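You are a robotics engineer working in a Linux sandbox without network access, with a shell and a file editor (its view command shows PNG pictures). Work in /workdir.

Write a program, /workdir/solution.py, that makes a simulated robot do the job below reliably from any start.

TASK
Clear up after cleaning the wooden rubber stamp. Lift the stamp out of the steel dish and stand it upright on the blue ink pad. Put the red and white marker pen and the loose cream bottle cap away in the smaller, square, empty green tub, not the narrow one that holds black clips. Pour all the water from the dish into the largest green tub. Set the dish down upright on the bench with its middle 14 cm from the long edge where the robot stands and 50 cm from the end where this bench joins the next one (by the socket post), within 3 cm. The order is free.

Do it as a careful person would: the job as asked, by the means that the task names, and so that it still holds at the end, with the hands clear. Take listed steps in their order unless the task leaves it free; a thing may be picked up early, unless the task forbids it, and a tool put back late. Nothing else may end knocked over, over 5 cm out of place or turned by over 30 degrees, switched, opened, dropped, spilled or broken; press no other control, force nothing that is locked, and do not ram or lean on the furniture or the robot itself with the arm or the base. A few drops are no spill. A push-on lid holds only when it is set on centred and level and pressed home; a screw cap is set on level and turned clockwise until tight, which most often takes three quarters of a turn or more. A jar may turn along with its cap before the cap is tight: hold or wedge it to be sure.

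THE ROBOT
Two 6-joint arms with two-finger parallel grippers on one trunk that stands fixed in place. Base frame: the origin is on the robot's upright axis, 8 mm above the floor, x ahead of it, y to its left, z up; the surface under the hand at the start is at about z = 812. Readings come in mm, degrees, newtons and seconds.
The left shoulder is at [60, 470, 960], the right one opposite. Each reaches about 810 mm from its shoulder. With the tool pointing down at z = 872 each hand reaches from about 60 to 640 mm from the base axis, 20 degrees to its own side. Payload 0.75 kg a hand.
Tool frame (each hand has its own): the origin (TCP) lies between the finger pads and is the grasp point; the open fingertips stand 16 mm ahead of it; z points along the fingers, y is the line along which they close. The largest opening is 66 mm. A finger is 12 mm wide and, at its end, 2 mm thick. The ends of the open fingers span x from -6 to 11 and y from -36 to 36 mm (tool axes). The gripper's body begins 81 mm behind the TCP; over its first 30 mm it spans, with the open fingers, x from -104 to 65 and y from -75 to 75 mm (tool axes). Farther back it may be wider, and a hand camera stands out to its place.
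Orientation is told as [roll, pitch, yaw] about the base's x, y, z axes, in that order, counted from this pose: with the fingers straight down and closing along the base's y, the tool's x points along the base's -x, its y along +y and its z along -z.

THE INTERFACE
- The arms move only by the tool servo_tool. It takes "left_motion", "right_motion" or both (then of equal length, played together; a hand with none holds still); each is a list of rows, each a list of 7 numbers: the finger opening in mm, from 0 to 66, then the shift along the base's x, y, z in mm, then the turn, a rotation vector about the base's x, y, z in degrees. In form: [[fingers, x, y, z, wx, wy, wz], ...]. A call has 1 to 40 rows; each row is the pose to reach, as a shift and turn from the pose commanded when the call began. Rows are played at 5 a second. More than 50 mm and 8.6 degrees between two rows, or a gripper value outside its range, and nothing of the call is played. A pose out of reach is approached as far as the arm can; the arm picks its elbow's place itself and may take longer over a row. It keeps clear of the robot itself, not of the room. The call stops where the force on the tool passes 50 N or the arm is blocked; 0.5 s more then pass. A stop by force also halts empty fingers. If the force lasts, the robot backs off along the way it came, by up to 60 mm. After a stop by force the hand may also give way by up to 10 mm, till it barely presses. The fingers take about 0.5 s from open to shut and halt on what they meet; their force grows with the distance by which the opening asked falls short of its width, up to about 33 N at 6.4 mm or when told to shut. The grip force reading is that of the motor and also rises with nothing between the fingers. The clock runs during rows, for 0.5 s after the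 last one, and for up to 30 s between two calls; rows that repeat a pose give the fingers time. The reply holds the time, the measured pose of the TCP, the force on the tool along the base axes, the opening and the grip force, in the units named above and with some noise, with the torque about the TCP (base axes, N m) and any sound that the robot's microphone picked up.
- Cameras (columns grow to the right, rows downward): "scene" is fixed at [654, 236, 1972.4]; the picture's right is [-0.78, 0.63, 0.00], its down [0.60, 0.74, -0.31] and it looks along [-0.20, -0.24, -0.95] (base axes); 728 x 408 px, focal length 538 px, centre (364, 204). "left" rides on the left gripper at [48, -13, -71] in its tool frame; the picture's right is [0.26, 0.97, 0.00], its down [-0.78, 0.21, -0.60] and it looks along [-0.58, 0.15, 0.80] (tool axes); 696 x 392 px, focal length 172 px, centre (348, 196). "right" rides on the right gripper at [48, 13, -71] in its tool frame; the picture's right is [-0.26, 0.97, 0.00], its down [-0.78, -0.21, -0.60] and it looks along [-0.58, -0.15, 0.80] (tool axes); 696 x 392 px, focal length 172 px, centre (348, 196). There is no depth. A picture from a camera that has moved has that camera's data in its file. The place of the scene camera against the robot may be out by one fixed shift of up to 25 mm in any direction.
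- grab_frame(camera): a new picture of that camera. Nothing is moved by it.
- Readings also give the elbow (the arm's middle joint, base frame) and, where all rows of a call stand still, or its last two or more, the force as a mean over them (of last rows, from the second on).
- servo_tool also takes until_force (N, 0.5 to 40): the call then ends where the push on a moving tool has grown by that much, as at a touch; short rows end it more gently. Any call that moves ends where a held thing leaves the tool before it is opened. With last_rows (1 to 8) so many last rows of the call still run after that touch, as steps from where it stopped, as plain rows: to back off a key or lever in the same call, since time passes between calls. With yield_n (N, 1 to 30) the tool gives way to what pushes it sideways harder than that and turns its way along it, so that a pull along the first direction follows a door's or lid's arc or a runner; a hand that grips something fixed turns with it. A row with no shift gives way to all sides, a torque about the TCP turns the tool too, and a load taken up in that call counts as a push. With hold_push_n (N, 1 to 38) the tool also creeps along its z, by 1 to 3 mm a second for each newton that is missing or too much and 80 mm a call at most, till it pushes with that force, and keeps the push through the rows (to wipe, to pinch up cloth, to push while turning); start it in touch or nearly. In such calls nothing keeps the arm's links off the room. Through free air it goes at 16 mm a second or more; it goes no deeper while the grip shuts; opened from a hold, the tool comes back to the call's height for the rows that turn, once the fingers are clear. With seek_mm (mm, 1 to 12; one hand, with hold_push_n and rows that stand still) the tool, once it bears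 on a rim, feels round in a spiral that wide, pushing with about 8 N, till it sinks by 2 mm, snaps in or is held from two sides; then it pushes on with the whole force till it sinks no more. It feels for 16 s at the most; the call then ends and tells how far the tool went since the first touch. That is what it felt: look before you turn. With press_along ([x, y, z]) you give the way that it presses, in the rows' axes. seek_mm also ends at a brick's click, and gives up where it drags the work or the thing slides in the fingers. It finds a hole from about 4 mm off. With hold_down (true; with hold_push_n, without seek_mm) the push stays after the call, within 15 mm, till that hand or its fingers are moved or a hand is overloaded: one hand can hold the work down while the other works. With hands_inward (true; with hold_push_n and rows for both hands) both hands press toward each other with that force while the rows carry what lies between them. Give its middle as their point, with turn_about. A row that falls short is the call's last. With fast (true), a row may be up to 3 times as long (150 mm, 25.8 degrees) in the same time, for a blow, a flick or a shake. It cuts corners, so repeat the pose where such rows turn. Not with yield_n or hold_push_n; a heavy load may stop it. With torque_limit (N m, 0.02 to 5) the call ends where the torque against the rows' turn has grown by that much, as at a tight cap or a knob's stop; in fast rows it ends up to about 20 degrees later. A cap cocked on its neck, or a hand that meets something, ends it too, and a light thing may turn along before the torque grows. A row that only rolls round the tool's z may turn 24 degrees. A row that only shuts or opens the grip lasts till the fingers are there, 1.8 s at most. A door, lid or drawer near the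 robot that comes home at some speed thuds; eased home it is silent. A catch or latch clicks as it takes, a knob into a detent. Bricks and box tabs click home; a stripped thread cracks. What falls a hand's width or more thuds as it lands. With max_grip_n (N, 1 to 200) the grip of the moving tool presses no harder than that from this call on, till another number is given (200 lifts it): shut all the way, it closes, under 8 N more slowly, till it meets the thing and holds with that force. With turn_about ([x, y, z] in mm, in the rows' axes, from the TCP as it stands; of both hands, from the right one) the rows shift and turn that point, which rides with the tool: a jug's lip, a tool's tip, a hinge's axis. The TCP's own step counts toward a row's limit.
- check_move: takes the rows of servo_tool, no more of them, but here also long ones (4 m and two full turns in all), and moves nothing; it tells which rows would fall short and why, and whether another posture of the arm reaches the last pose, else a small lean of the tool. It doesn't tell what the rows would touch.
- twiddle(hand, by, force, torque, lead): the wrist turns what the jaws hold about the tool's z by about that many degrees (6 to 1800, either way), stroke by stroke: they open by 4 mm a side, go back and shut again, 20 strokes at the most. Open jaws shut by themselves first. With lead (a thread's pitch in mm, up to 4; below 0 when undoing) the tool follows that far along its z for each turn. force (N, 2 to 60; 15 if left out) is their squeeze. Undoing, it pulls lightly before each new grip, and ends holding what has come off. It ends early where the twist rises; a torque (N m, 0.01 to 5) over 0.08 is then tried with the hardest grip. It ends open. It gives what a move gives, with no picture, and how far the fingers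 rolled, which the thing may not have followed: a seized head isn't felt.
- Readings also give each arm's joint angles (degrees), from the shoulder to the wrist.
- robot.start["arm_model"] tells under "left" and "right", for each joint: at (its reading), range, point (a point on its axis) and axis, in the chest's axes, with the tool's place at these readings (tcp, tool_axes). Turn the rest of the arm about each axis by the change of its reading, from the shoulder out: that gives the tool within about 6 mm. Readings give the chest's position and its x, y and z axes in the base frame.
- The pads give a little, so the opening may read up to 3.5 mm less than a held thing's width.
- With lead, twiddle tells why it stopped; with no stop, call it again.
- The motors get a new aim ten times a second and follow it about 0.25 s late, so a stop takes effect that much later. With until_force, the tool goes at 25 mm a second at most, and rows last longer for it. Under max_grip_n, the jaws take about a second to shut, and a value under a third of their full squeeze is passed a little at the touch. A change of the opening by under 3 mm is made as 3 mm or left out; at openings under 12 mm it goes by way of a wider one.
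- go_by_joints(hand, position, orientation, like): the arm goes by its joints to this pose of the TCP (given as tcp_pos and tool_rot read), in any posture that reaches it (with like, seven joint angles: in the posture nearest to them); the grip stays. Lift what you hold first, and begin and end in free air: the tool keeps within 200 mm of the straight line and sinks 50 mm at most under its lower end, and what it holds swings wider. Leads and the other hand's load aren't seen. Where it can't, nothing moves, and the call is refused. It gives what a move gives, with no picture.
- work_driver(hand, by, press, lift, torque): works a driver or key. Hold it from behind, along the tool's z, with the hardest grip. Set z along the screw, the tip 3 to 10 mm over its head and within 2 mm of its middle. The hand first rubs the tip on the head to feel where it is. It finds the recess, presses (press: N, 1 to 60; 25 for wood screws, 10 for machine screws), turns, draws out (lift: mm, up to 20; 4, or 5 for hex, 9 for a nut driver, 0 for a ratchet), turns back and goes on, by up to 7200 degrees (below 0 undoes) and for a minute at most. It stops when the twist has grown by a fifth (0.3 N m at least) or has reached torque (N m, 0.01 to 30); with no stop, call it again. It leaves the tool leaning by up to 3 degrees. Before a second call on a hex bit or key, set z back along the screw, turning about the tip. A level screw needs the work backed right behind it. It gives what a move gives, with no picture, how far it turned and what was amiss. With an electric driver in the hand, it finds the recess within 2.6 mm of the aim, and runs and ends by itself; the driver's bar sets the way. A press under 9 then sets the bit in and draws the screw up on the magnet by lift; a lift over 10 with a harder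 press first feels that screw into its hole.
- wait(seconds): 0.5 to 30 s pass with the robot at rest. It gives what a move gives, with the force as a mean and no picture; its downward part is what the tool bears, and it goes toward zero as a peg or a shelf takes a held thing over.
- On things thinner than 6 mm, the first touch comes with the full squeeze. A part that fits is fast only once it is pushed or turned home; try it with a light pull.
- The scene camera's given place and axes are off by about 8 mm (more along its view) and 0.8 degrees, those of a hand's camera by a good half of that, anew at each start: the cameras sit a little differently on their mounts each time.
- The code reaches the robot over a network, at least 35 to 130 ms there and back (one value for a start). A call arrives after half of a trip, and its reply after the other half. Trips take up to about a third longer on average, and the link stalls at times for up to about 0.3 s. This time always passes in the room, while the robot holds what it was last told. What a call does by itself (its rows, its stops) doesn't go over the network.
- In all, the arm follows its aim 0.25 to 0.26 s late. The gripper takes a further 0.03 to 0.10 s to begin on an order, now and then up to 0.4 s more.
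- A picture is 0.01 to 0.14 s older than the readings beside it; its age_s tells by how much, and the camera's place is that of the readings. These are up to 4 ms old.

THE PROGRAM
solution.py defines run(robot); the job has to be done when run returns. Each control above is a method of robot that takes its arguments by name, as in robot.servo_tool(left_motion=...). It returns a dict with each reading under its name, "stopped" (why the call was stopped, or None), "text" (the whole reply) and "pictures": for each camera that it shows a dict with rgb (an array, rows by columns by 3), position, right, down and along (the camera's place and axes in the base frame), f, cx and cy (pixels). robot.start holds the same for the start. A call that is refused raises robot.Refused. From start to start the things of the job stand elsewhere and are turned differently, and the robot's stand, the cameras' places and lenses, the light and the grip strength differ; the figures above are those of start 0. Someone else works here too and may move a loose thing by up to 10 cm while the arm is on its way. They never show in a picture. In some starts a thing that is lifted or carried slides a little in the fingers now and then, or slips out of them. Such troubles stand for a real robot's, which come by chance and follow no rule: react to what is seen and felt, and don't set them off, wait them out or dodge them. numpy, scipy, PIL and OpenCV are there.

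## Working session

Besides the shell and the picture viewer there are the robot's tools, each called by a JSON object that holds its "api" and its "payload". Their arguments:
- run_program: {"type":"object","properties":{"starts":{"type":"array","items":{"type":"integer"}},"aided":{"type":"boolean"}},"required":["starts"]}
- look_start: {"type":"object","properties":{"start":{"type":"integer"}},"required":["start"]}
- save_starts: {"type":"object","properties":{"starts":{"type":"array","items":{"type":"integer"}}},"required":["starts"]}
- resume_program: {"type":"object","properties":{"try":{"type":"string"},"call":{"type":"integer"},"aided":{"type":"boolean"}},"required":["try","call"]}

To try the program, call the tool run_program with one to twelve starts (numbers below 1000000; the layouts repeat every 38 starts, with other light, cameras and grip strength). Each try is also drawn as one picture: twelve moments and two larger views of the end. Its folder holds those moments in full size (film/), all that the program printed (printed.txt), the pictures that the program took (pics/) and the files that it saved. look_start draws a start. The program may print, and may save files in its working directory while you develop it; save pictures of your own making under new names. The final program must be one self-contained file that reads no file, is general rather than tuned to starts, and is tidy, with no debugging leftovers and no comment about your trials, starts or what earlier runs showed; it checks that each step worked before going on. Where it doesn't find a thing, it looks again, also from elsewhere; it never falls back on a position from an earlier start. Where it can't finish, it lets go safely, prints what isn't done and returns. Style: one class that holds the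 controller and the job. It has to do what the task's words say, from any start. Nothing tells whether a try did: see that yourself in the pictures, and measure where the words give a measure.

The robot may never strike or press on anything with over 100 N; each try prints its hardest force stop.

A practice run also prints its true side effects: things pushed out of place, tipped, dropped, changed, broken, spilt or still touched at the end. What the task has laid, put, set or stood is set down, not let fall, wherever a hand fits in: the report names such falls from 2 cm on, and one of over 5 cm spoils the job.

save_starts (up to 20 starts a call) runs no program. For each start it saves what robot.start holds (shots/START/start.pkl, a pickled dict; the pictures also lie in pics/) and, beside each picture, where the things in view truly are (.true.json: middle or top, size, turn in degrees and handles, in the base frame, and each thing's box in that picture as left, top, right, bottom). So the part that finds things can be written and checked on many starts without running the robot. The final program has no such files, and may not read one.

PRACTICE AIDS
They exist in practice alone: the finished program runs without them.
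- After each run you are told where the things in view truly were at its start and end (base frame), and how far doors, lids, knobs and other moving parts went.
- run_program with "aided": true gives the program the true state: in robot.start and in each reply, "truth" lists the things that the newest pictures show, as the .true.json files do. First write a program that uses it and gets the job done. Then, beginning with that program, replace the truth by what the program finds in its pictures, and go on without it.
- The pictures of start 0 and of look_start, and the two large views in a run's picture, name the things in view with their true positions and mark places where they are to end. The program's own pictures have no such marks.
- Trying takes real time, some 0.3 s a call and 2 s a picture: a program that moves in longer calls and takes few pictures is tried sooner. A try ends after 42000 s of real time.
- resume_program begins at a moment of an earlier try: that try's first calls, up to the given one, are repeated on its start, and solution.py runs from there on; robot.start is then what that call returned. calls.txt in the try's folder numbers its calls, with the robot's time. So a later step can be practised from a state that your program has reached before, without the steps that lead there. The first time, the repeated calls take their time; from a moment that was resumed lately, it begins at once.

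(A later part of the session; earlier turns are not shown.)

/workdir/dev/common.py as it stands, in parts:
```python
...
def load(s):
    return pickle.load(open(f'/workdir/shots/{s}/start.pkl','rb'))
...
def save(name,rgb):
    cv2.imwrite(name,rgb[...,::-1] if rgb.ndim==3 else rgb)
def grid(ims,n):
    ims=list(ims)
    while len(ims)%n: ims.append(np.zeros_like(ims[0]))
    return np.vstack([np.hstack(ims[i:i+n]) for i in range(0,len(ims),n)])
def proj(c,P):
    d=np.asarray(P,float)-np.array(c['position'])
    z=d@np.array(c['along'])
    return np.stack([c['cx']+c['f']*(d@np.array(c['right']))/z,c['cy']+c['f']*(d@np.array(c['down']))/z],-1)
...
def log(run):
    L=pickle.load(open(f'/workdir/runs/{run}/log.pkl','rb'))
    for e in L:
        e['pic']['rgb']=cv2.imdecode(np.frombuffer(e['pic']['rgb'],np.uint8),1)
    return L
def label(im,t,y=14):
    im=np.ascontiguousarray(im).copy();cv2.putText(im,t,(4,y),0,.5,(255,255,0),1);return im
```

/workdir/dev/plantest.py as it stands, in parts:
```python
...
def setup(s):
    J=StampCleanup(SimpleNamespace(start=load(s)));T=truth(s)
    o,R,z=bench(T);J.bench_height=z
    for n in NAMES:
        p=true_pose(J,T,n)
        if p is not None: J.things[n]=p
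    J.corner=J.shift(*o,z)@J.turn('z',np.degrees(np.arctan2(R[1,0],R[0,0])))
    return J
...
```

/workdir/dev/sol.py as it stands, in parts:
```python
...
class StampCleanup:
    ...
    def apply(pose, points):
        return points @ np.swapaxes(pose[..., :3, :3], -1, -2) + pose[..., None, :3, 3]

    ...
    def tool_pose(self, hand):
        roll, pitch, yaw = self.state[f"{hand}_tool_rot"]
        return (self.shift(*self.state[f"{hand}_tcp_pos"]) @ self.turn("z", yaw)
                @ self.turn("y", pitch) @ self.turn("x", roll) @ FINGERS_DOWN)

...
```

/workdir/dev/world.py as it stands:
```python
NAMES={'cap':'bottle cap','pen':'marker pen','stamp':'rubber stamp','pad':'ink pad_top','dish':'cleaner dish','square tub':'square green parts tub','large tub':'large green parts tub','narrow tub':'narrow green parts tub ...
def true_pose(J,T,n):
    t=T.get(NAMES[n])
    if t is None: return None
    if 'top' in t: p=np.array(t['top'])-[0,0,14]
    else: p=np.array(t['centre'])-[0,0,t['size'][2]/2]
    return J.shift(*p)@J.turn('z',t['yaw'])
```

{"api": "run_program", "payload": {"starts": [43,44,45,46,47,48], "aided": true}}

```text
start 43: the program ran to its end; ended at 158 s after 111 calls; force stops 0; side effects: none; picture: runs/009_start43/film.png
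truly, at the start (base frame, mm): rubber stamp middle [517.0, 60.0, 863.0], turned 95.0 degrees; ink pad top [356.0, -336.0, 834.0], turned -60.0 degrees; marker pen middle [321.0, 122.0, 829.0], turned -87.0 degrees; square green parts tub middle [715.0, -203.0, 905.0], turned 69.0 degrees; bottle cap middle [371.0, 126.0, 831.0], turned 95.0 degrees; cleaner dish middle [517.0, 60.0, 842.0], turned 95.0 degrees; large green parts tub middle [515.0, 380.0, 915.0], turned 104.0 degrees; black packing bench top [816.0, -334.0, 820.0], turned 95.0 degrees; sealer plug middle [307.0, 722.0, 920.0], turned 95.0 degrees; ink pad middle [387.0, -318.0, 828.0], turned -60.0 degrees; narrow green parts tub middle [564.0, 625.0, 905.0], turned 95.0 degrees; spring clip middle [593.0, -476.0, 829.0], turned 34.0 degrees; spring clip middle [592.0, -459.0, 828.0], turned 32.0 degrees; spring clip middle [592.0, -505.0, 828.0], turned -15.0 degrees
truly, at the end (base frame, mm): rubber stamp middle [350.0, -335.0, 873.0], turned 124.0 degrees; ink pad top [356.0, -336.0, 834.0], turned -60.0 degrees; marker pen middle [725.0, -194.0, 832.0], turned 30.0 degrees; square green parts tub middle [715.0, -203.0, 905.0], turned 69.0 degrees; bottle cap middle [705.0, -160.0, 835.0], turned -28.0 degrees; cleaner dish middle [383.0, 136.0, 842.0], turned 136.0 degrees; large green parts tub middle [515.0, 380.0, 915.0], turned 104.0 degrees; black packing bench top [816.0, -334.0, 820.0], turned 95.0 degrees; ink pad middle [387.0, -318.0, 828.0], turned -60.0 degrees; narrow green parts tub middle [564.0, 625.0, 905.0], turned 95.0 degrees; spring clip middle [593.0, -476.0, 829.0], turned 34.0 degrees; spring clip middle [592.0, -459.0, 828.0], turned 32.0 degrees; spring clip middle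 [592.0, -505.0, 828.0], turned -15.0 degrees
truly, parts that move: spring clip turns from 0 (shut) to 140 (open) degrees: -0 at the start, -0 to -0 on the way, -0 at the end; spring clip turns from 0 (shut) to 140 (open) degrees: -0 at the start, -0 to -0 on the way, -0 at the end; spring clip turns from 0 (shut) to 140 (open) degrees: -0 at the start, -0 to -0 on the way, -0 at the end; spring clip turns from 0 (shut) to 140 (open) degrees: -0 at the start, -0 to -0 on the way, -0 at the end; spring clip turns from 0 (shut) to 140 (open) degrees: -0 at the start, -0 to -0 on the way, -0 at the end; spring clip turns from 0 (shut) to 140 (open) degrees: -0 at the start, -0 to -0 on the way, -0 at the end; spring clip turns from 0 (shut) to 140 (open) degrees: -0 at the start, -0 to -0 on the way, -0 at the end
   MOVED marker pen [321. 122. 829.] -> [282.  72. 830.] 55 t 16.0
   27.6 at grasp [-1.4 -1.2  5.2] [-0.1  0.3  0.4]
   MOVED marker pen [281.  72. 830.] -> [275.  73. 830.] 50 t 27.6
   30.7 load pen 15.7 21.4 [-6.  1. -1.] tilt 50 0.0
    servo_tool 45.6 STOP None heard thud
   57.8 at grasp [-1.4  0.3  6.5] [ 0.5 -0.1  0.4]
   61.1 load cap 35.7 21.6 [-5.  4. -0.] tilt 1 0.0
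    servo_tool 71.7 STOP None heard thud
   81.2 at grasp [0.4 0.9 2. ] [ 0.6 -0.2  0. ]
   MOVED rubber stamp [517.  60. 863.] -> [511.  63. 864.] 4 t 81.2
   84.9 load stamp 26.6 22.3 [-5.  3.  1.] tilt 4 0.0
   90.3 load stamp 26.6 21.7 [-8. -2. -2.] tilt 2 1.0
   92.3 load stamp 26.6 22.0 [-9. -1. -1.] tilt 1 0.0
   95.7 at touch [2.8 1.5 0.2] [ 1.1 -0.9 -0.5]
   113.4 at grasp [-2.  -0.7 -1.3] [-0.1  0.6 -0.2]
   MOVED cleaner dish [517.  60. 842.] -> [516.  69. 842.] 0 t 113.4
   116.9 load dish 2.4 22.0 [-0. 10. -1.] tilt 2 1.0
   123.5 load dish 2.4 22.2 [-5.  7. -3.] tilt 2 1.0
   136.0 load dish 2.4 22.0 [1. 7. 2.] tilt 108 108.0
   145.6 load dish 2.4 22.5 [-7.  8. -2.] tilt 2 0.0
   147.2 load dish 2.4 22.0 [-7.  9. -2.] tilt 2 0.0
   149.2 at touch [-1.  -1.4  0.5] [-0.6 -0.1 -0.1]
dish error [-8.  8.  0.]

start 44: the program ran to its end; ended at 147 s after 108 calls; force stops 0; side effects: none; picture: runs/009_start44/film.png
truly, at the start (base frame, mm): rubber stamp middle [484.0, 43.0, 873.0], turned 92.0 degrees; ink pad top [364.0, -211.0, 844.0], turned -146.0 degrees; marker pen middle [297.0, -3.0, 839.0], turned 18.0 degrees; square green parts tub middle [596.0, -189.0, 915.0], turned -23.0 degrees; bottle cap middle [342.0, 119.0, 841.0], turned 92.0 degrees; cleaner dish middle [484.0, 43.0, 851.0], turned 92.0 degrees; large green parts tub middle [497.0, 340.0, 925.0], turned -100.0 degrees; black packing bench top [758.0, -368.0, 830.0], turned 92.0 degrees; sealer plug middle [315.0, 718.0, 930.0], turned 92.0 degrees; spring clip middle [526.0, -496.0, 839.0], turned 31.0 degrees; spring clip middle [527.0, -479.0, 837.0], turned 29.0 degrees; spring clip middle [524.0, -525.0, 838.0], turned -19.0 degrees; narrow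 green parts tub middle [566.0, 605.0, 915.0], turned 92.0 degrees; spring clip middle [547.0, -499.0, 842.0], turned 75.0 degrees; spring clip middle [547.0, -530.0, 838.0], turned -24.0 degrees; spring clip middle [540.0, -551.0, 838.0], turned 180.0 degrees
truly, at the end (base frame, mm): rubber stamp middle [368.0, -208.0, 883.0], turned 35.0 degrees; ink pad top [364.0, -211.0, 844.0], turned -146.0 degrees; marker pen middle [606.0, -204.0, 842.0], turned 20.0 degrees; square green parts tub middle [596.0, -189.0, 915.0], turned -23.0 degrees; cleaner dish middle [361.0, 128.0, 851.0], turned 130.0 degrees; large green parts tub middle [497.0, 340.0, 925.0], turned -100.0 degrees; black packing bench top [758.0, -368.0, 830.0], turned 92.0 degrees; sealer plug middle [315.0, 718.0, 930.0], turned 92.0 degrees; spring clip middle [526.0, -496.0, 839.0], turned 31.0 degrees; spring clip middle [527.0, -479.0, 837.0], turned 29.0 degrees; spring clip middle [524.0, -525.0, 838.0], turned -19.0 degrees; narrow green parts tub middle [566.0, 605.0, 915.0], turned 92.0 degrees; spring clip middle [547.0, -499.0, 842.0], turned 75.0 degrees; spring clip middle [547.0, -530.0, 838.0], turned -24.0 degrees; spring clip middle [540.0, -551.0, 838.0], turned 180.0 degrees; spring clip middle [527.0, -578.0, 835.0], turned -118.0 degrees
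truly, parts that move: spring clip turns from 0 (shut) to 140 (open) degrees: -0 at the start, -0 to -0 on the way, -0 at the end; spring clip turns from 0 (shut) to 140 (open) degrees: -0 at the start, -0 to -0 on the way, -0 at the end; spring clip turns from 0 (shut) to 140 (open) degrees: -0 at the start, -0 to -0 on the way, -0 at the end; spring clip turns from 0 (shut) to 140 (open) degrees: -0 at the start, -0 to -0 on the way, -0 at the end; spring clip turns from 0 (shut) to 140 (open) degrees: -0 at the start, -0 to -0 on the way, -0 at the end
   23.1 at grasp [ 2.1 -0.7  1.2] [-0.1 -0.7 -0.3]
   26.4 load pen 15.6 33.5 [ 0. -1. -0.] tilt 2 1.0
    servo_tool 35.7 STOP None heard thud
   44.6 at grasp [1.7 1.  0.4] [ 0.4 -0.3 -0.4]
   48.1 load cap 35.0 20.1 [-1.  1.  0.] tilt 0 0.0
   MOVED marker pen [ 603. -193.  844.] -> [ 606. -204.  842.] 36 t 60.1
    servo_tool 62.1 STOP None heard thud
   76.6 at grasp [-0.9 -1.8 -1.7] [-0.1  0.  -0.7]
   80.2 load stamp 28.2 33.1 [-0.  1.  0.] tilt 3 1.0
   84.1 load stamp 28.2 32.8 [1. 2. 1.] tilt 3 1.0
   85.7 load stamp 28.2 33.0 [1. 2. 1.] tilt 2 0.0
   88.9 at touch [ 3.6 -0.8 -1.7] [ 0.3 -1.1  0.1]
   104.2 at grasp [-1.3  0.4 -1.1] [ 0.1  0.5 -0.3]
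   MOVED cleaner dish [484.  43. 851.] -> [484.  52. 851.] 0 t 104.2
   107.6 load dish 2.4 33.2 [ 0.  8. -0.] tilt 2 2.0
   114.8 load dish 2.4 32.9 [-4.  4. -0.] tilt 1 0.0
   126.9 load dish 2.0 32.9 [-1.  6.  5.] tilt 109 108.0
   135.9 load dish 2.0 33.4 [-1.  9. -3.] tilt 0 0.0
   137.4 load dish 2.0 33.0 [-1.  9. -3.] tilt 0 0.0
   139.3 at touch [-0.9 -0.1  2.4] [-0.3 -0.1 -0.2]
dish error [-1.  8. -0.]

start 45: the program ran to its end; ended at 154 s after 111 calls; force stops 0; side effects: none; picture: runs/009_start45/film.png
truly, at the start (base frame, mm): rubber stamp middle [526.0, 32.0, 853.0], turned 89.0 degrees; ink pad top [405.0, -299.0, 824.0], turned -135.0 degrees; marker pen middle [369.0, 8.0, 819.0], turned 113.0 degrees; square green parts tub middle [636.0, -270.0, 895.0], turned -111.0 degrees; bottle cap middle [387.0, 113.0, 821.0], turned 89.0 degrees; cleaner dish middle [526.0, 32.0, 832.0], turned 89.0 degrees; large green parts tub middle [547.0, 322.0, 905.0], turned 104.0 degrees; black packing bench top [781.0, -392.0, 810.0], turned 89.0 degrees; sealer plug middle [388.0, 713.0, 910.0], turned 89.0 degrees; ink pad middle [431.0, -324.0, 818.0], turned -135.0 degrees; spring clip middle [544.0, -509.0, 819.0], turned 28.0 degrees; spring clip middle [545.0, -492.0, 818.0], turned 26.0 degrees; spring clip middle [540.0, -538.0, 818.0], turned -21.0 degrees; spring clip middle [565.0, -512.0, 823.0], turned 72.0 degrees; spring clip middle [563.0, -544.0, 819.0], turned -27.0 degrees; spring clip middle [555.0, -564.0, 818.0], turned 177.0 degrees
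truly, at the end (base frame, mm): rubber stamp middle [401.0, -290.0, 863.0], turned 48.0 degrees; ink pad top [405.0, -299.0, 824.0], turned -135.0 degrees; marker pen middle [637.0, -252.0, 823.0], turned -56.0 degrees; square green parts tub middle [636.0, -270.0, 895.0], turned -111.0 degrees; bottle cap middle [639.0, -315.0, 825.0], turned -16.0 degrees; cleaner dish middle [411.0, 114.0, 832.0], turned 121.0 degrees; large green parts tub middle [547.0, 322.0, 905.0], turned 104.0 degrees; black packing bench top [781.0, -392.0, 810.0], turned 89.0 degrees; ink pad middle [431.0, -324.0, 818.0], turned -135.0 degrees; spring clip middle [544.0, -509.0, 819.0], turned 28.0 degrees; spring clip middle [545.0, -492.0, 818.0], turned 26.0 degrees; spring clip middle [540.0, -538.0, 818.0], turned -21.0 degrees; spring clip middle [565.0, -512.0, 823.0], turned 72.0 degrees; spring clip middle [563.0, -544.0, 819.0], turned -27.0 degrees; spring clip middle [555.0, -564.0, 818.0], turned 177.0 degrees; spring clip middle [541.0, -591.0, 815.0], turned -120.0 degrees
truly, parts that move: spring clip turns from 0 (shut) to 140 (open) degrees: -0 at the start, -0 to -0 on the way, -0 at the end; spring clip turns from 0 (shut) to 140 (open) degrees: -0 at the start, -0 to -0 on the way, -0 at the end; spring clip turns from 0 (shut) to 140 (open) degrees: -0 at the start, -0 to -0 on the way, -0 at the end; spring clip turns from 0 (shut) to 140 (open) degrees: -0 at the start, -0 to -0 on the way, -0 at the end; spring clip turns from 0 (shut) to 140 (open) degrees: -0 at the start, -0 to -0 on the way, -0 at the end; spring clip turns from 0 (shut) to 140 (open) degrees: -0 at the start, -0 to -0 on the way, -0 at the end
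   23.5 at grasp [-1.3  0.9  0. ] [ 0.4  0.5 -0.2]
   26.4 load pen 15.6 32.9 [-2. -0.  1.] tilt 1 1.0
    servo_tool 41.4 STOP None heard thud
   52.6 at grasp [ 1.7 -1.8 -1.4] [-0.1 -0.  -0.5]
   55.9 load cap 35.4 19.0 [-2.  2.  1.] tilt 0 0.0
    servo_tool 67.8 STOP None heard thud
   82.1 at grasp [-1.  -0.8 -0.6] [-0.2 -0.3 -0.1]
   85.6 load stamp 29.9 33.0 [-2.  4.  1.] tilt 1 1.0
   90.2 load stamp 29.9 33.0 [-7.  4. -8.] tilt 2 1.0
   94.2 load stamp 29.9 33.2 [-8.  4. -8.] tilt 3 1.0
   96.0 at touch [4.9 3.7 8.6] [ 0.7 -2.1  0.6]
   110.2 at grasp [-1.9  0.8 -1.9] [-0.2  0.8 -0.4]
   113.5 load dish 3.4 32.9 [-1.  1. -1.] tilt 2 2.0
   120.2 load dish 3.4 32.7 [ 0. -3.  1.] tilt 1 1.0
   132.3 load dish 3.4 33.1 [-0.  2.  8.] tilt 111 108.0
   141.4 load dish 3.1 33.1 [3. 1. 2.] tilt 1 0.0
   142.8 load dish 3.1 33.0 [3. 2. 2.] tilt 1 0.0
   146.0 at touch [ 0.1 -0.8 -1.4] [-0.2 -0.2 -0.3]
dish error [4. 1. 0.]

start 46: the program ran to its end; ended at 165 s after 112 calls; force stops 0; side effects: none; picture: runs/009_start46/film.png
truly, at the start (base frame, mm): rubber stamp middle [552.0, 15.0, 865.0], turned 94.0 degrees; ink pad top [448.0, -311.0, 836.0], turned 161.0 degrees; marker pen middle [340.0, 4.0, 831.0], turned -104.0 degrees; square green parts tub middle [664.0, -270.0, 907.0], turned -42.0 degrees; bottle cap middle [407.0, 85.0, 833.0], turned 94.0 degrees; cleaner dish middle [552.0, 15.0, 843.0], turned 94.0 degrees; large green parts tub middle [531.0, 313.0, 917.0], turned 34.0 degrees; black packing bench top [841.0, -386.0, 822.0], turned 94.0 degrees; sealer plug middle [358.0, 683.0, 922.0], turned 94.0 degrees; ink pad middle [436.0, -345.0, 830.0], turned 161.0 degrees; narrow green parts tub middle [613.0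, 580.0, 907.0], turned 94.0 degrees
truly, at the end (base frame, mm): rubber stamp middle [451.0, -308.0, 875.0], turned 161.0 degrees; ink pad top [448.0, -311.0, 836.0], turned 161.0 degrees; marker pen middle [673.0, -261.0, 836.0], turned 3.0 degrees; square green parts tub middle [664.0, -270.0, 907.0], turned -42.0 degrees; bottle cap middle [673.0, -295.0, 837.0], turned 70.0 degrees; cleaner dish middle [426.0, 71.0, 843.0], turned 113.0 degrees; large green parts tub middle [531.0, 313.0, 917.0], turned 34.0 degrees; black packing bench top [841.0, -386.0, 822.0], turned 94.0 degrees; sealer plug middle [358.0, 683.0, 922.0], turned 94.0 degrees; ink pad middle [436.0, -345.0, 830.0], turned 161.0 degrees; narrow green parts tub middle [613.0, 580.0, 907.0], turned 94.0 degrees
truly, parts that move: spring clip turns from 0 (shut) to 140 (open) degrees: -0 at the start, -0 to -0 on the way, -0 at the end; spring clip turns from 0 (shut) to 140 (open) degrees: -0 at the start, -0 to -0 on the way, -0 at the end; spring clip turns from 0 (shut) to 140 (open) degrees: -0 at the start, -0 to -0 on the way, -0 at the end; spring clip turns from 0 (shut) to 140 (open) degrees: -0 at the start, -0 to -0 on the way, -0 at the end; spring clip turns from 0 (shut) to 140 (open) degrees: -0 at the start, -0 to -0 on the way, -0 at the end; spring clip turns from 0 (shut) to 140 (open) degrees: -0 at the start, -0 to -0 on the way, -0 at the end
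   24.1 at grasp [-0.6 -0.3  0.4] [ 0.2  0.3 -0.1]
   27.1 load pen 15.5 32.2 [ 1.  0. -0.] tilt 1 0.0
    servo_tool 41.6 STOP None heard thud
   53.5 at grasp [ 1.1 -0.7  2.4] [ 0.3 -0.  -0.4]
   MOVED bottle cap [407.  85. 833.] -> [413.  81. 833.] 0 t 53.5
   57.0 load cap 35.6 18.5 [ 6. -4. -0.] tilt 1 1.0
   86.8 at grasp [ 0.3  0.2 -0.1] [ 0.7 -0.9  0.1]
   90.6 load stamp 28.1 32.6 [ 3. -3.  1.] tilt 1 2.0
   96.1 load stamp 28.1 33.0 [2. 0. 5.] tilt 2 1.0
   97.8 load stamp 28.1 32.5 [2. 1. 6.] tilt 2 1.0
   102.6 at touch [ 1.5  1.6 -6. ] [ 0.8  0.  -0.4]
   121.9 at grasp [-2.7 -1.7  0.2] [-0.3  0.6 -0.6]
   MOVED cleaner dish [552.  15. 843.] -> [548.   4. 847.] 3 t 121.9
   125.3 load dish 2.2 33.4 [ -4. -10.   3.] tilt 3 2.0
   132.6 load dish 2.2 33.5 [ 3. -7. -9.] tilt 2 1.0
   144.9 load dish 2.2 32.7 [  0. -12.  -4.] tilt 103 108.0
   153.7 load dish 2.2 32.8 [ -3. -12.  -9.] tilt 2 0.0
   155.2 load dish 2.2 32.6 [ -3. -12. -10.] tilt 2 0.0
   157.2 at touch [ 1.2 -3.4 10.2] [-1.3 -0.8 -0.4]
dish error [ -1. -15.  -0.]

start 47: the program ran to its end; ended at 138 s after 108 calls; force stops 0; side effects: none; picture: runs/009_start47/film.png
truly, at the start (base frame, mm): rubber stamp middle [530.0, -15.0, 862.0], turned 91.0 degrees; ink pad top [412.0, -249.0, 833.0], turned 44.0 degrees; marker pen middle [359.0, -20.0, 828.0], turned 39.0 degrees; square green parts tub middle [700.0, -226.0, 904.0], turned -171.0 degrees; bottle cap middle [389.0, 62.0, 830.0], turned 91.0 degrees; cleaner dish middle [530.0, -15.0, 840.0], turned 91.0 degrees; large green parts tub middle [550.0, 257.0, 914.0], turned -9.0 degrees; black packing bench top [799.0, -430.0, 819.0], turned 91.0 degrees; sealer plug middle [369.0, 662.0, 919.0],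 turned 91.0 degrees; ink pad middle [387.0, -223.0, 827.0], turned 44.0 degrees; narrow green parts tub middle [619.0, 546.0, 904.0], turned 91.0 degrees; spring clip middle [567.0, -538.0, 826.0], turned 28.0 degrees; spring clip middle [566.0, -555.0, 828.0], turned 30.0 degrees; spring clip middle [563.0, -583.0, 827.0], turned -19.0 degrees; spring clip middle [587.0, -558.0, 831.0], turned 74.0 degrees; spring clip middle [591.0, -543.0, 825.0], turned 79.0 degrees
truly, at the end (base frame, mm): rubber stamp middle [416.0, -238.0, 872.0], turned 45.0 degrees; ink pad top [412.0, -249.0, 833.0], turned 44.0 degrees; marker pen middle [688.0, -236.0, 831.0], turned 59.0 degrees; square green parts tub middle [700.0, -225.0, 904.0], turned -171.0 degrees; bottle cap middle [671.0, -208.0, 834.0], turned -103.0 degrees; cleaner dish middle [411.0, 69.0, 840.0], turned 127.0 degrees; large green parts tub middle [550.0, 257.0, 914.0], turned -9.0 degrees; black packing bench top [799.0, -430.0, 819.0], turned 91.0 degrees; sealer plug middle [369.0, 662.0, 919.0], turned 91.0 degrees; ink pad middle [387.0, -223.0, 827.0], turned 44.0 degrees; narrow green parts tub middle [619.0, 546.0, 904.0], turned 91.0 degrees; spring clip middle [567.0, -538.0, 826.0], turned 28.0 degrees; spring clip middle [566.0, -555.0, 828.0], turned 30.0 degrees; spring clip middle [563.0, -583.0, 827.0], turned -19.0 degrees; spring clip middle [587.0, -558.0, 831.0], turned 74.0 degrees
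truly, parts that move: spring clip turns from 0 (shut) to 140 (open) degrees: -0 at the start, -0 to -0 on the way, -0 at the end; spring clip turns from 0 (shut) to 140 (open) degrees: -0 at the start, -0 to -0 on the way, -0 at the end; spring clip turns from 0 (shut) to 140 (open) degrees: -0 at the start, -0 to -0 on the way, -0 at the end; spring clip turns from 0 (shut) to 140 (open) degrees: -0 at the start, -0 to -0 on the way, -0 at the end; spring clip turns from 0 (shut) to 140 (open) degrees: -0 at the start, -0 to -0 on the way, -0 at the end
   22.8 at grasp [ 0.  -0.2  3.9] [ 0.2 -0.5 -0. ]
   MOVED marker pen [359. -20. 828.] -> [354. -16. 828.] 3 t 22.8
   25.7 load pen 15.7 23.6 [-4.  4. -0.] tilt 3 0.0
    servo_tool 34.8 STOP None heard thud
   44.1 at grasp [-0.   2.3  2.9] [ 0.3 -0.1 -0.1]
   MOVED bottle cap [389.  62. 830.] -> [381.  66. 830.] 0 t 44.1
   47.6 load cap 35.4 18.1 [-7.  4.  0.] tilt 0 0.0
   MOVED marker pen [ 679. -231.  832.] -> [ 688. -236.  831.] 36 t 55.5
    servo_tool 57.0 STOP None heard thud
   66.8 at grasp [-0.3 -0.4  1. ] [-0.2  0.1 -0. ]
   MOVED rubber stamp [530. -15. 862.] -> [526.  -9. 863.] 4 t 66.8
   70.5 load stamp 27.8 23.2 [-3.  5.  2.] tilt 4 0.0
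   74.2 load stamp 27.8 22.9 [-0.  9.  5.] tilt 5 0.0
   75.8 load stamp 27.8 22.1 [-1. 10.  5.] tilt 5 0.0
   79.2 at touch [ 3.7  0.4 -3. ] [ 0.4 -1.2  0. ]
   95.5 at grasp [-2.4 -2.   0.9] [-0.5  0.5 -0.6]
   MOVED cleaner dish [530. -15. 840.] -> [533.  -9. 840.] 0 t 95.5
   98.9 load dish 3.5 22.9 [ 2.  6. -1.] tilt 4 2.0
   106.2 load dish 3.5 22.9 [ -2.   3. -10.] tilt 6 1.0
   118.4 load dish 3.2 22.7 [19. 27. 29.] tilt 108 108.0
   127.0 load dish 3.2 22.6 [-0. 11. -8.] tilt 5 0.0
   128.5 load dish 3.2 22.6 [ 1. 12. -8.] tilt 6 0.0
   130.3 at touch [ 0.4 -2.2  3.2] [-1.  -0.2 -0.4]
dish error [ 2.  7. -0.]

start 48: the program ran to its end; ended at 159 s after 111 calls; force stops 0; side effects: none; picture: runs/009_start48/film.png
truly, at the start (base frame, mm): rubber stamp middle [550.0, 4.0, 853.0], turned 85.0 degrees; ink pad top [346.0, -338.0, 824.0], turned -80.0 degrees; marker pen middle [376.0, -167.0, 819.0], turned -145.0 degrees; square green parts tub middle [695.0, -305.0, 895.0], turned 133.0 degrees; bottle cap middle [419.0, 97.0, 821.0], turned 85.0 degrees; cleaner dish middle [550.0, 4.0, 832.0], turned 85.0 degrees; large green parts tub middle [616.0, 349.0, 905.0], turned -175.0 degrees; black packing bench top [770.0, -439.0, 810.0], turned 85.0 degrees; ink pad middle [381.0, -332.0, 818.0], turned -80.0 degrees; spring clip middle [524.0, -537.0, 819.0], turned 23.0 degrees; spring clip middle [527.0, -520.0, 818.0], turned 22.0 degrees; spring clip middle [518.0, -565.0, 818.0], turned -26.0 degrees; spring clip middle [544.0, -542.0, 823.0], turned 68.0 degrees; spring clip middle [541.0, -573.0, 819.0], turned -32.0 degrees; spring clip middle [531.0, -592.0, 818.0], turned 173.0 degrees; spring clip middle [515.0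, -618.0, 816.0], turned -125.0 degrees
truly, at the end (base frame, mm): rubber stamp middle [347.0, -330.0, 863.0], turned 100.0 degrees; ink pad top [346.0, -338.0, 824.0], turned -80.0 degrees; marker pen middle [675.0, -316.0, 823.0], turned 164.0 degrees; square green parts tub middle [696.0, -305.0, 895.0], turned 133.0 degrees; cleaner dish middle [432.0, 92.0, 832.0], turned 114.0 degrees; large green parts tub middle [616.0, 349.0, 905.0], turned -175.0 degrees; black packing bench top [770.0, -439.0, 810.0], turned 85.0 degrees; ink pad middle [381.0, -332.0, 818.0], turned -80.0 degrees; spring clip middle [524.0, -537.0, 819.0], turned 23.0 degrees; spring clip middle [527.0, -520.0, 818.0], turned 22.0 degrees; spring clip middle [518.0, -565.0, 818.0], turned -26.0 degrees; spring clip middle [544.0, -542.0, 823.0], turned 68.0 degrees; spring clip middle [541.0, -573.0, 819.0], turned -32.0 degrees; spring clip middle [531.0, -592.0, 818.0], turned 173.0 degrees; spring clip middle [515.0, -618.0, 816.0], turned -125.0 degrees; spring clip middle [573.0, -567.0, 835.0], turned 12.0 degrees
truly, parts that move: spring clip turns from 0 (shut) to 140 (open) degrees: -0 at the start, -0 to -0 on the way, -0 at the end; spring clip turns from 0 (shut) to 140 (open) degrees: -0 at the start, -0 to -0 on the way, -0 at the end; spring clip turns from 0 (shut) to 140 (open) degrees: -0 at the start, -0 to -0 on the way, -0 at the end; spring clip turns from 0 (shut) to 140 (open) degrees: -0 at the start, -0 to -0 on the way, -0 at the end; spring clip turns from 0 (shut) to 140 (open) degrees: -0 at the start, -0 to -0 on the way, -0 at the end; spring clip turns from 0 (shut) to 140 (open) degrees: -0 at the start, -0 to -0 on the way, -0 at the end
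   24.3 at grasp [-0.1 -1.7  1.4] [-0.4 -0.1 -0.3]
   27.3 load pen 15.5 33.0 [ 1. -1. -0.] tilt 1 0.0
    servo_tool 36.8 STOP None heard thud
   47.1 at grasp [0.2 0.1 5.2] [ 0.6 -0.3 -0.1]
   MOVED bottle cap [419.  97. 821.] -> [425.  92. 822.] 0 t 47.1
   50.5 load cap 35.5 18.9 [ 6. -5.  1.] tilt 0 0.0
   MOVED bottle cap [ 708. -257.  833.] -> [ 693. -237.  832.] 89 t 64.8
   79.6 at grasp [ 0.8 -0.2 -0.6] [ 0.6 -0.4  0.1]
   83.2 load stamp 27.0 33.2 [ 1. -0. -0.] tilt 1 1.0
   88.4 load stamp 27.0 33.1 [-1.  4.  4.] tilt 3 1.0
   91.5 load stamp 27.0 32.6 [-2.  5.  5.] tilt 2 0.0
   96.3 at touch [ 2.6  3.2 -5.7] [ 1.1 -1.   0.1]
   113.8 at grasp [-3.  -1.  -1.9] [-0.3  0.6 -0.4]
   117.3 load dish 2.3 33.3 [-2.  1.  2.] tilt 1 2.0
   124.6 load dish 2.3 33.2 [-4. -1. -1.] tilt 0 1.0
   137.0 load dish 2.2 32.3 [-1.  4. -0.] tilt 107 108.0
   146.4 load dish 2.2 33.0 [-7. -3. -2.] tilt 1 0.0
   148.0 load dish 2.2 32.9 [-7. -2. -2.] tilt 1 0.0
   150.0 at touch [ 0.6 -0.2  2.3] [-0.6 -0.2  0. ]
dish error [-7. -3.  0.]
```

```bash
cd /workdir && ls runs && python3 -c "
import sys;sys.path.insert(0,'dev')
from common import *
L=log('009_start47')
ims=[label(e['pic']['rgb'],f\"{i} {e['cam']} {e['tag']}\") for i,e in enumerate(L) if e['cam']=='left']
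save('tmp/b.png',grid(ims[-8:],2))
"
```

```text
003_start6
004_start0
005_start0
006_start0
007_start0
008_start1
008_start2
008_start3
008_start4
009_start43
009_start44
009_start45
009_start46
009_start47
009_start48
```

View /workdir/tmp/b.png

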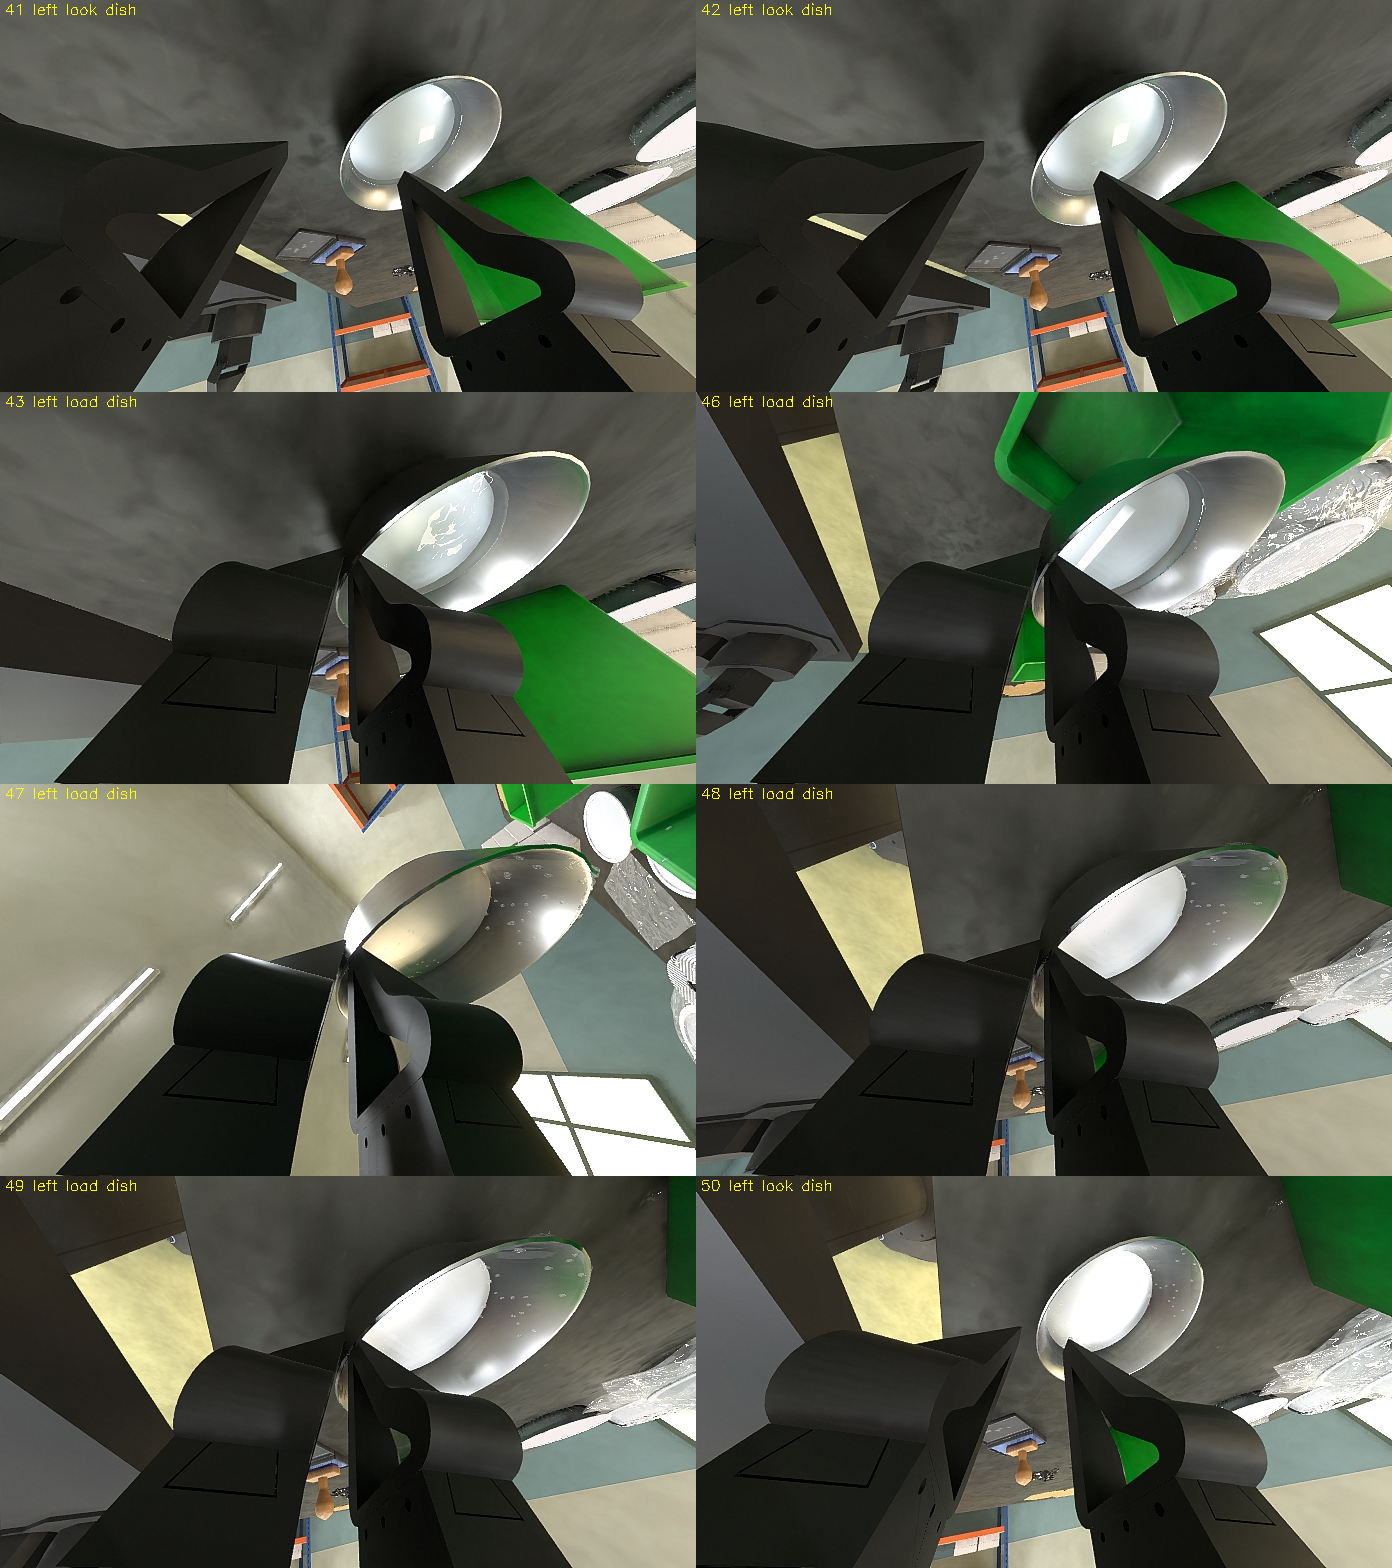

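```bash
cd /workdir/dev && cat > t2.py <<'E'
from plantest import *
import os
J=setup(2);ims=[]
RUNS=[r for r in sorted(os.listdir('../runs')) if r>='008']
F=[]
for r in RUNS:
    for e in log(r):
        if e['tag']=='fingers': F.append(e)
pickle.dump(F,open('../tmp/fingers.pkl','wb'))
for e in F:
    h=e['cam'];c=e['pic'];J.state=e['state'];C=np.eye(4);C[:3]=np.column_stack([c['right'],c['down'],c['along'],c['position']]);T=J.tool_pose(h);M=np.linalg.inv(T)@C
    print(h,M[:3,3].round(1),M[:3,2].round(3),c['f'],c['cx'],c['cy'],e['state'][h+'_opening'])
    im=cv2.resize(c['rgb'][125:205,265:435],None,fx=4,fy=4,interpolation=cv2.INTER_CUBIC)
    for p in proj(c,J.apply(T,np.array([(x,y,16) for x in(-6,6) for y in(-33,33)]))):
        cv2.circle(im,tuple(((p-[265,125])*4).astype(int)),2,(255,0,0),-1)
    ims.append(im)
save('../tmp/a.png',grid(ims[:8],2))
E
python3 t2.py | head -8
```

```text
left [ 48.1 -13.9 -71.1] [-0.576  0.152  0.803] 171.7 348.0 196.0 66.1
right [ 47.7  11.8 -71. ] [-0.576 -0.155  0.802] 171.7 348.0 196.0 66.1
left [ 47.9 -13.8 -70.9] [-0.578  0.155  0.802] 171.7 348.0 196.0 66.0
right [ 47.9  12.  -71.1] [-0.577 -0.151  0.802] 171.7 348.0 196.0 66.0
left [ 47.9 -13.2 -70.9] [-0.578  0.153  0.802] 171.7 348.0 196.0 66.0
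right [ 48.2  11.9 -70.7] [-0.577 -0.154  0.802] 171.7 348.0 196.0 66.0
left [ 48.1 -13.7 -71.2] [-0.578  0.153  0.802] 171.7 348.0 196.0 66.0
right [ 48.4  11.6 -70.4] [-0.577 -0.151  0.802] 171.7 348.0 196.0 66.0
```

View /workdir/tmp/a.png

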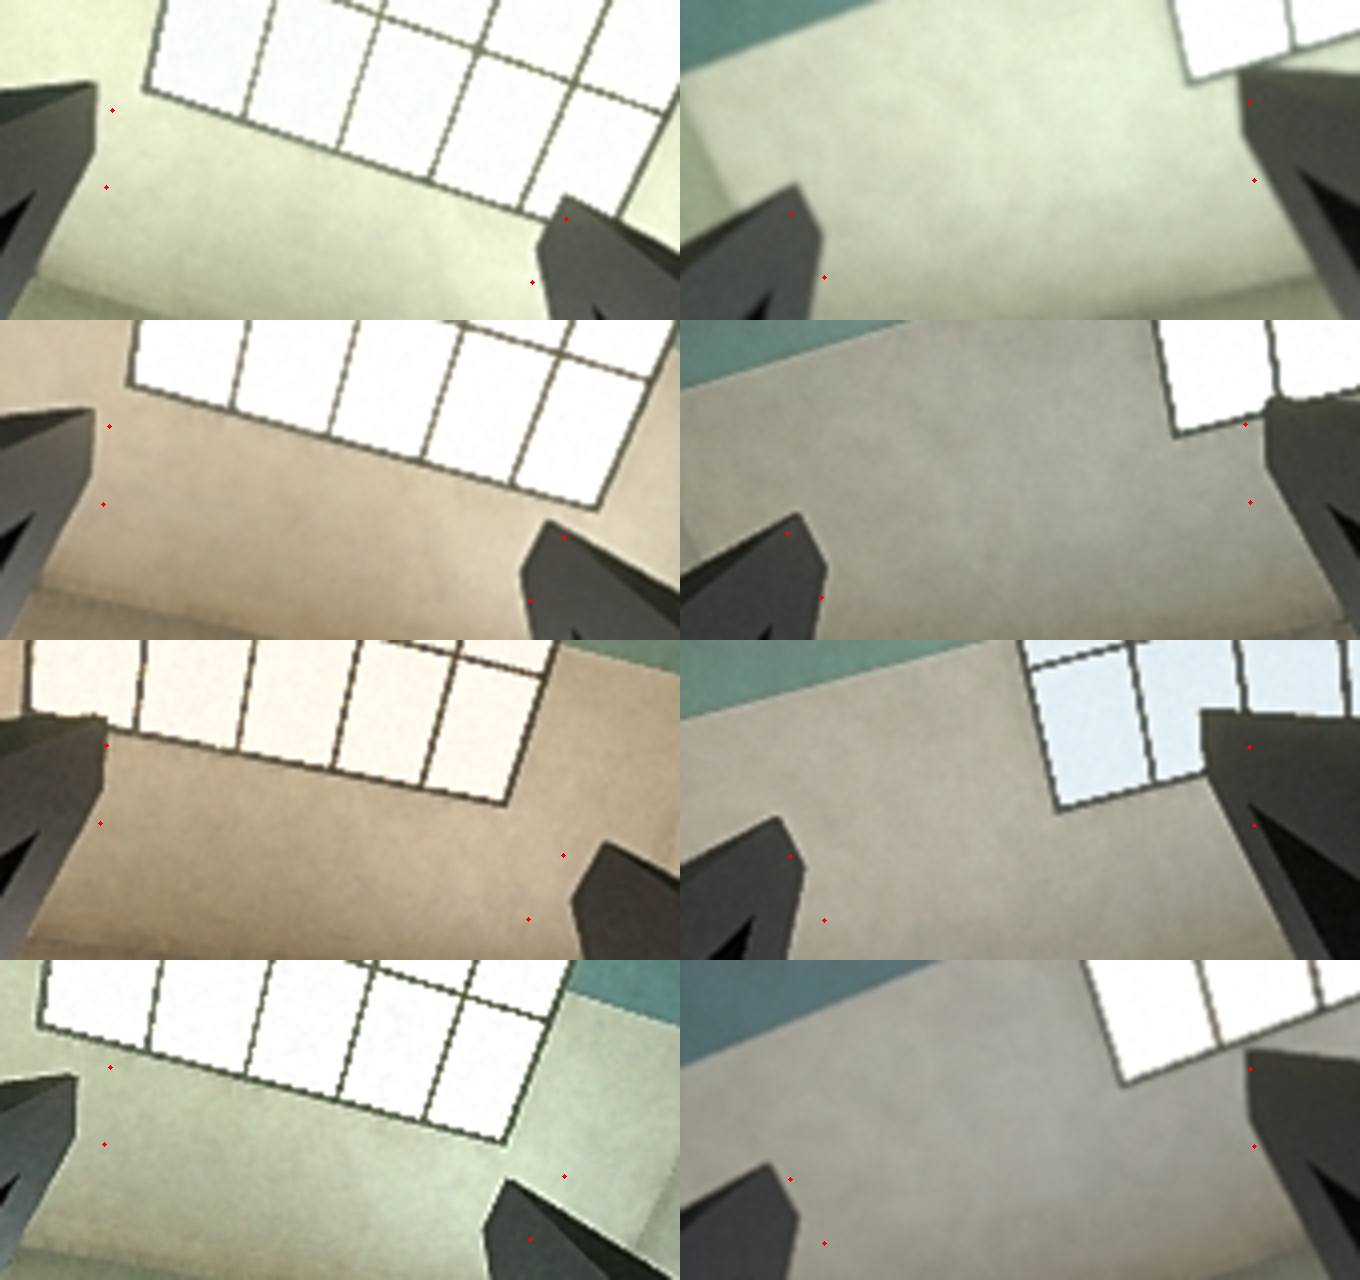

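```bash
cd /workdir/dev && cat > t3.py <<'E'
# estimate the finger's inner face from the 20 calibration pictures
from common import *
from scipy.optimize import least_squares
from scipy import ndimage
np.set_printoptions(linewidth=200,suppress=True)
F=pickle.load(open('../tmp/fingers.pkl','rb'))
from plantest import setup
J=setup(0);S=load(0);MOUNT={}
for h in('left','right'):
    c=S['pictures'][h];C=np.eye(4);C[:3]=np.column_stack([c['right'],c['down'],c['along'],c['position']]);MOUNT[h]=np.linalg.inv(J.tool_pose(h))@C;print(MOUNT[h].round(3))
def pr(h,off,P):
    M=MOUNT[h];d=(P-M[:3,3]-off)@M[:3,:3];return d[:,:2]/d[:,2:]*171.7+[347.5,195.5]
def model(g):
    a,b,c,d,y=g[:5];A=[];B=[]
    for s in(-1,1):
        V=np.array([(c,s*y,-20),(a,s*33,16),(b,s*33,16+g[5]),(d,s*y,-20)])
        for p,q,n in zip(V,V[1:],(8,4,8)):
            t=np.linspace(.2,.8,n)[:,None];A.append(p+t*(q-p));B.append(p+(t+.01*s)*(q-p))
    return np.vstack(A),np.vstack(B)
g=np.array([9,0,18,-10,33,0.]);O=np.zeros((len(F),3))
for it,R in enumerate((18,12,6,3,3,2)):
    D=[]
    for e,o in zip(F,O):
        m=np.clip(cv2.morphologyEx(e['pic']['rgb'].mean(2).astype(np.float32),cv2.MORPH_CLOSE,np.ones((5,5))),70,150)
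        A,B=model(g);u=pr(e['cam'],o,A);t=pr(e['cam'],o,B)-u;n=t[:,::-1]*[-1,1]/np.linalg.norm(t,axis=1)[:,None]
        s=np.arange(-R-1,R+1.1,.25);p=u[:,None]+s[None,:,None]*n[:,None];v=ndimage.map_coordinates(m,[p[...,1],p[...,0]],order=1)
        gr=ndimage.gaussian_filter1d(v,3,order=1);k=gr.argmax(1);D.append((u+s[k][:,None]*n,n,gr.max(1)>2))
    def res(x):
        A,_=model(x[:6]);o=x[6:].reshape(-1,3)
        return np.concatenate([((pr(e['cam'],oo,A)-q)*n).sum(1)*w for e,oo,(q,n,w) in zip(F,o,D)]+[o.ravel()/10])
    r=least_squares(res,np.r_[g,O.ravel()],loss='soft_l1');g=r.x[:6];O=r.x[6:].reshape(-1,3);print(g.round(2),np.abs(r.fun).mean().round(2),np.mean([d[2] for d in D]))
print(O.round(1).reshape(-1,6));print(O.mean(0),O.std(0))
E
python3 t3.py
```

```text
[[  0.255  -0.776  -0.577  48.397]
 [  0.967   0.206   0.15  -13.876]
 [  0.002  -0.596   0.803 -70.988]
 [  0.      0.      0.      1.   ]]
[[ -0.259  -0.775  -0.576  48.145]
 [  0.966  -0.207  -0.156  11.942]
 [  0.002  -0.597   0.803 -71.362]
 [  0.      0.      0.      1.   ]]
[  7.6   -2.97  18.29 -15.57  36.56  -2.48] 0.88 0.895
[  8.05  -2.81  18.01 -21.2   40.26  -0.24] 0.74 0.96875
[  8.02  -2.73  18.18 -20.98  40.12  -0.96] 0.82 0.965
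[  8.05  -2.7   18.73 -18.65  38.56  -0.91] 0.62 0.935
[  8.14  -2.43  19.16 -17.19  37.61  -0.55] 0.54 0.92875
[  8.16  -2.35  19.17 -17.29  37.64  -0.39] 0.52 0.93375
[[ -1.7   1.8   0.   -0.6  -0.4  -5.2]
 [  0.4   3.2  -2.4  -0.8  -2.   -1.2]
 [ -5.2  -0.3   5.7  -0.1   4.3 -10. ]
 [  6.3   6.2  -6.2  -1.5   1.4   1.9]
 [  6.6   3.8  -2.6  -1.9  -3.8   9.1]
 [  0.7   1.4   7.2   2.9   3.6  -4.5]
 [  7.    1.6  -7.5  -3.6   2.7   1.1]
 [  2.9   0.9   7.4  -0.9   5.8   2.9]
 [ -2.9   3.1  -1.5  -5.1  -2.6   6.5]
 [ -1.4  -0.2   6.1   0.8  -1.7   5.4]]
[0.09982944 1.44107734 0.62230906] [3.44455307 2.66558319 5.43946234]
```

```bash
cd /workdir/dev && sed -i 's/^g=np.array(\[9,0,18,-10,33,0.\])/g=np.array([8.2,-2.5,17,-11,33,0.])/; s/for it,R in enumerate((18,12,6,3,3,2))/for it,R in enumerate((18,12,8,6,4,3,3,2))/; s/\[o.ravel()\/10\])/[o.ravel()\/10,(x[:6]-[8.2,-2.5,17,-11,33,0])*(30 if it<4 else .01)])/' t3.py && cat >> t3.py <<'E'
print(r.fun[:800].reshape(10,2,40).mean(0).round(1));print(np.abs(r.fun[:800].reshape(20,40)).mean(1).round(2))
E
python3 t3.py | tail -n +9
```

```text
[  8.19  -2.51  19.07 -11.01  34.13  -0.01] 1.14 0.91625
[  8.19  -2.52  19.49 -11.01  34.42  -0.  ] 1.0 0.96875
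[  8.19  -2.51  19.44 -11.01  34.34  -0.  ] 0.95 0.96125
[  8.19  -2.51  19.38 -11.01  34.14  -0.  ] 0.81 0.95125
[  8.27  -2.36  19.   -17.41  37.61   0.36] 0.54 0.95
[  8.12  -2.48  19.02 -17.6   37.73  -0.46] 0.56 0.94375
[  8.12  -2.5   19.   -17.49  37.67  -0.52] 0.55 0.9425
[  8.14  -2.46  19.01 -17.3   37.56  -0.43] 0.52 0.93875
[[-1.8  1.8  0.  -0.7 -0.4 -5.2]
 [ 0.3  3.2 -2.5 -0.9 -2.  -1.1]
 [-5.3 -0.3  5.7 -0.3  4.3 -9.9]
 [ 6.2  6.2 -6.3 -1.7  1.4  2. ]
 [ 6.5  3.8 -2.5 -2.  -3.8  9.1]
 [ 0.6  1.4  7.3  2.8  3.6 -4.4]
 [ 6.9  1.6 -7.5 -3.7  2.6  1.1]
 [ 5.3 -1.6  2.3 -1.   5.8  2.8]
 [-3.   3.1 -1.5 -5.3 -2.6  6.7]
 [-1.6 -0.2  6.1  0.7 -1.7  5.5]]
[0.11367421 1.31214327 0.38561039] [3.59029522 2.74384819 5.24700694]
[[-1.2 -1.2 -0.9 -1.3 -1.  -0.7 -0.6 -0.4  0.3  0.  -0.  -0.2 -0.1 -0.3 -0.4 -0.4 -0.3 -0.4 -0.3 -0.5  1.   1.   0.9  0.9  0.7  0.7  0.7  0.7  0.3  0.  -0.2 -0.1  0.1  0.2  0.1  0.1  0.2  0.3  0.3
   0.5]
 [ 1.5  1.4  1.2  1.   0.9  0.6  0.5  0.4  0.2 -0.1 -0.1 -0.1  0.3  0.3  0.2  0.1  0.1  0.2  0.2  0.4 -1.1 -1.1 -1.  -0.7 -0.6 -0.6 -0.8 -0.6  0.2  0.  -0.1 -0.1 -0.1 -0.1 -0.2 -0.3 -0.2 -0.5 -0.3
  -0.4]]
[0.47 0.49 0.46 0.42 0.66 0.48 0.43 0.39 0.65 0.52 0.59 0.69 0.48 0.5  0.56 0.84 0.5  0.44 0.66 0.62]
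```

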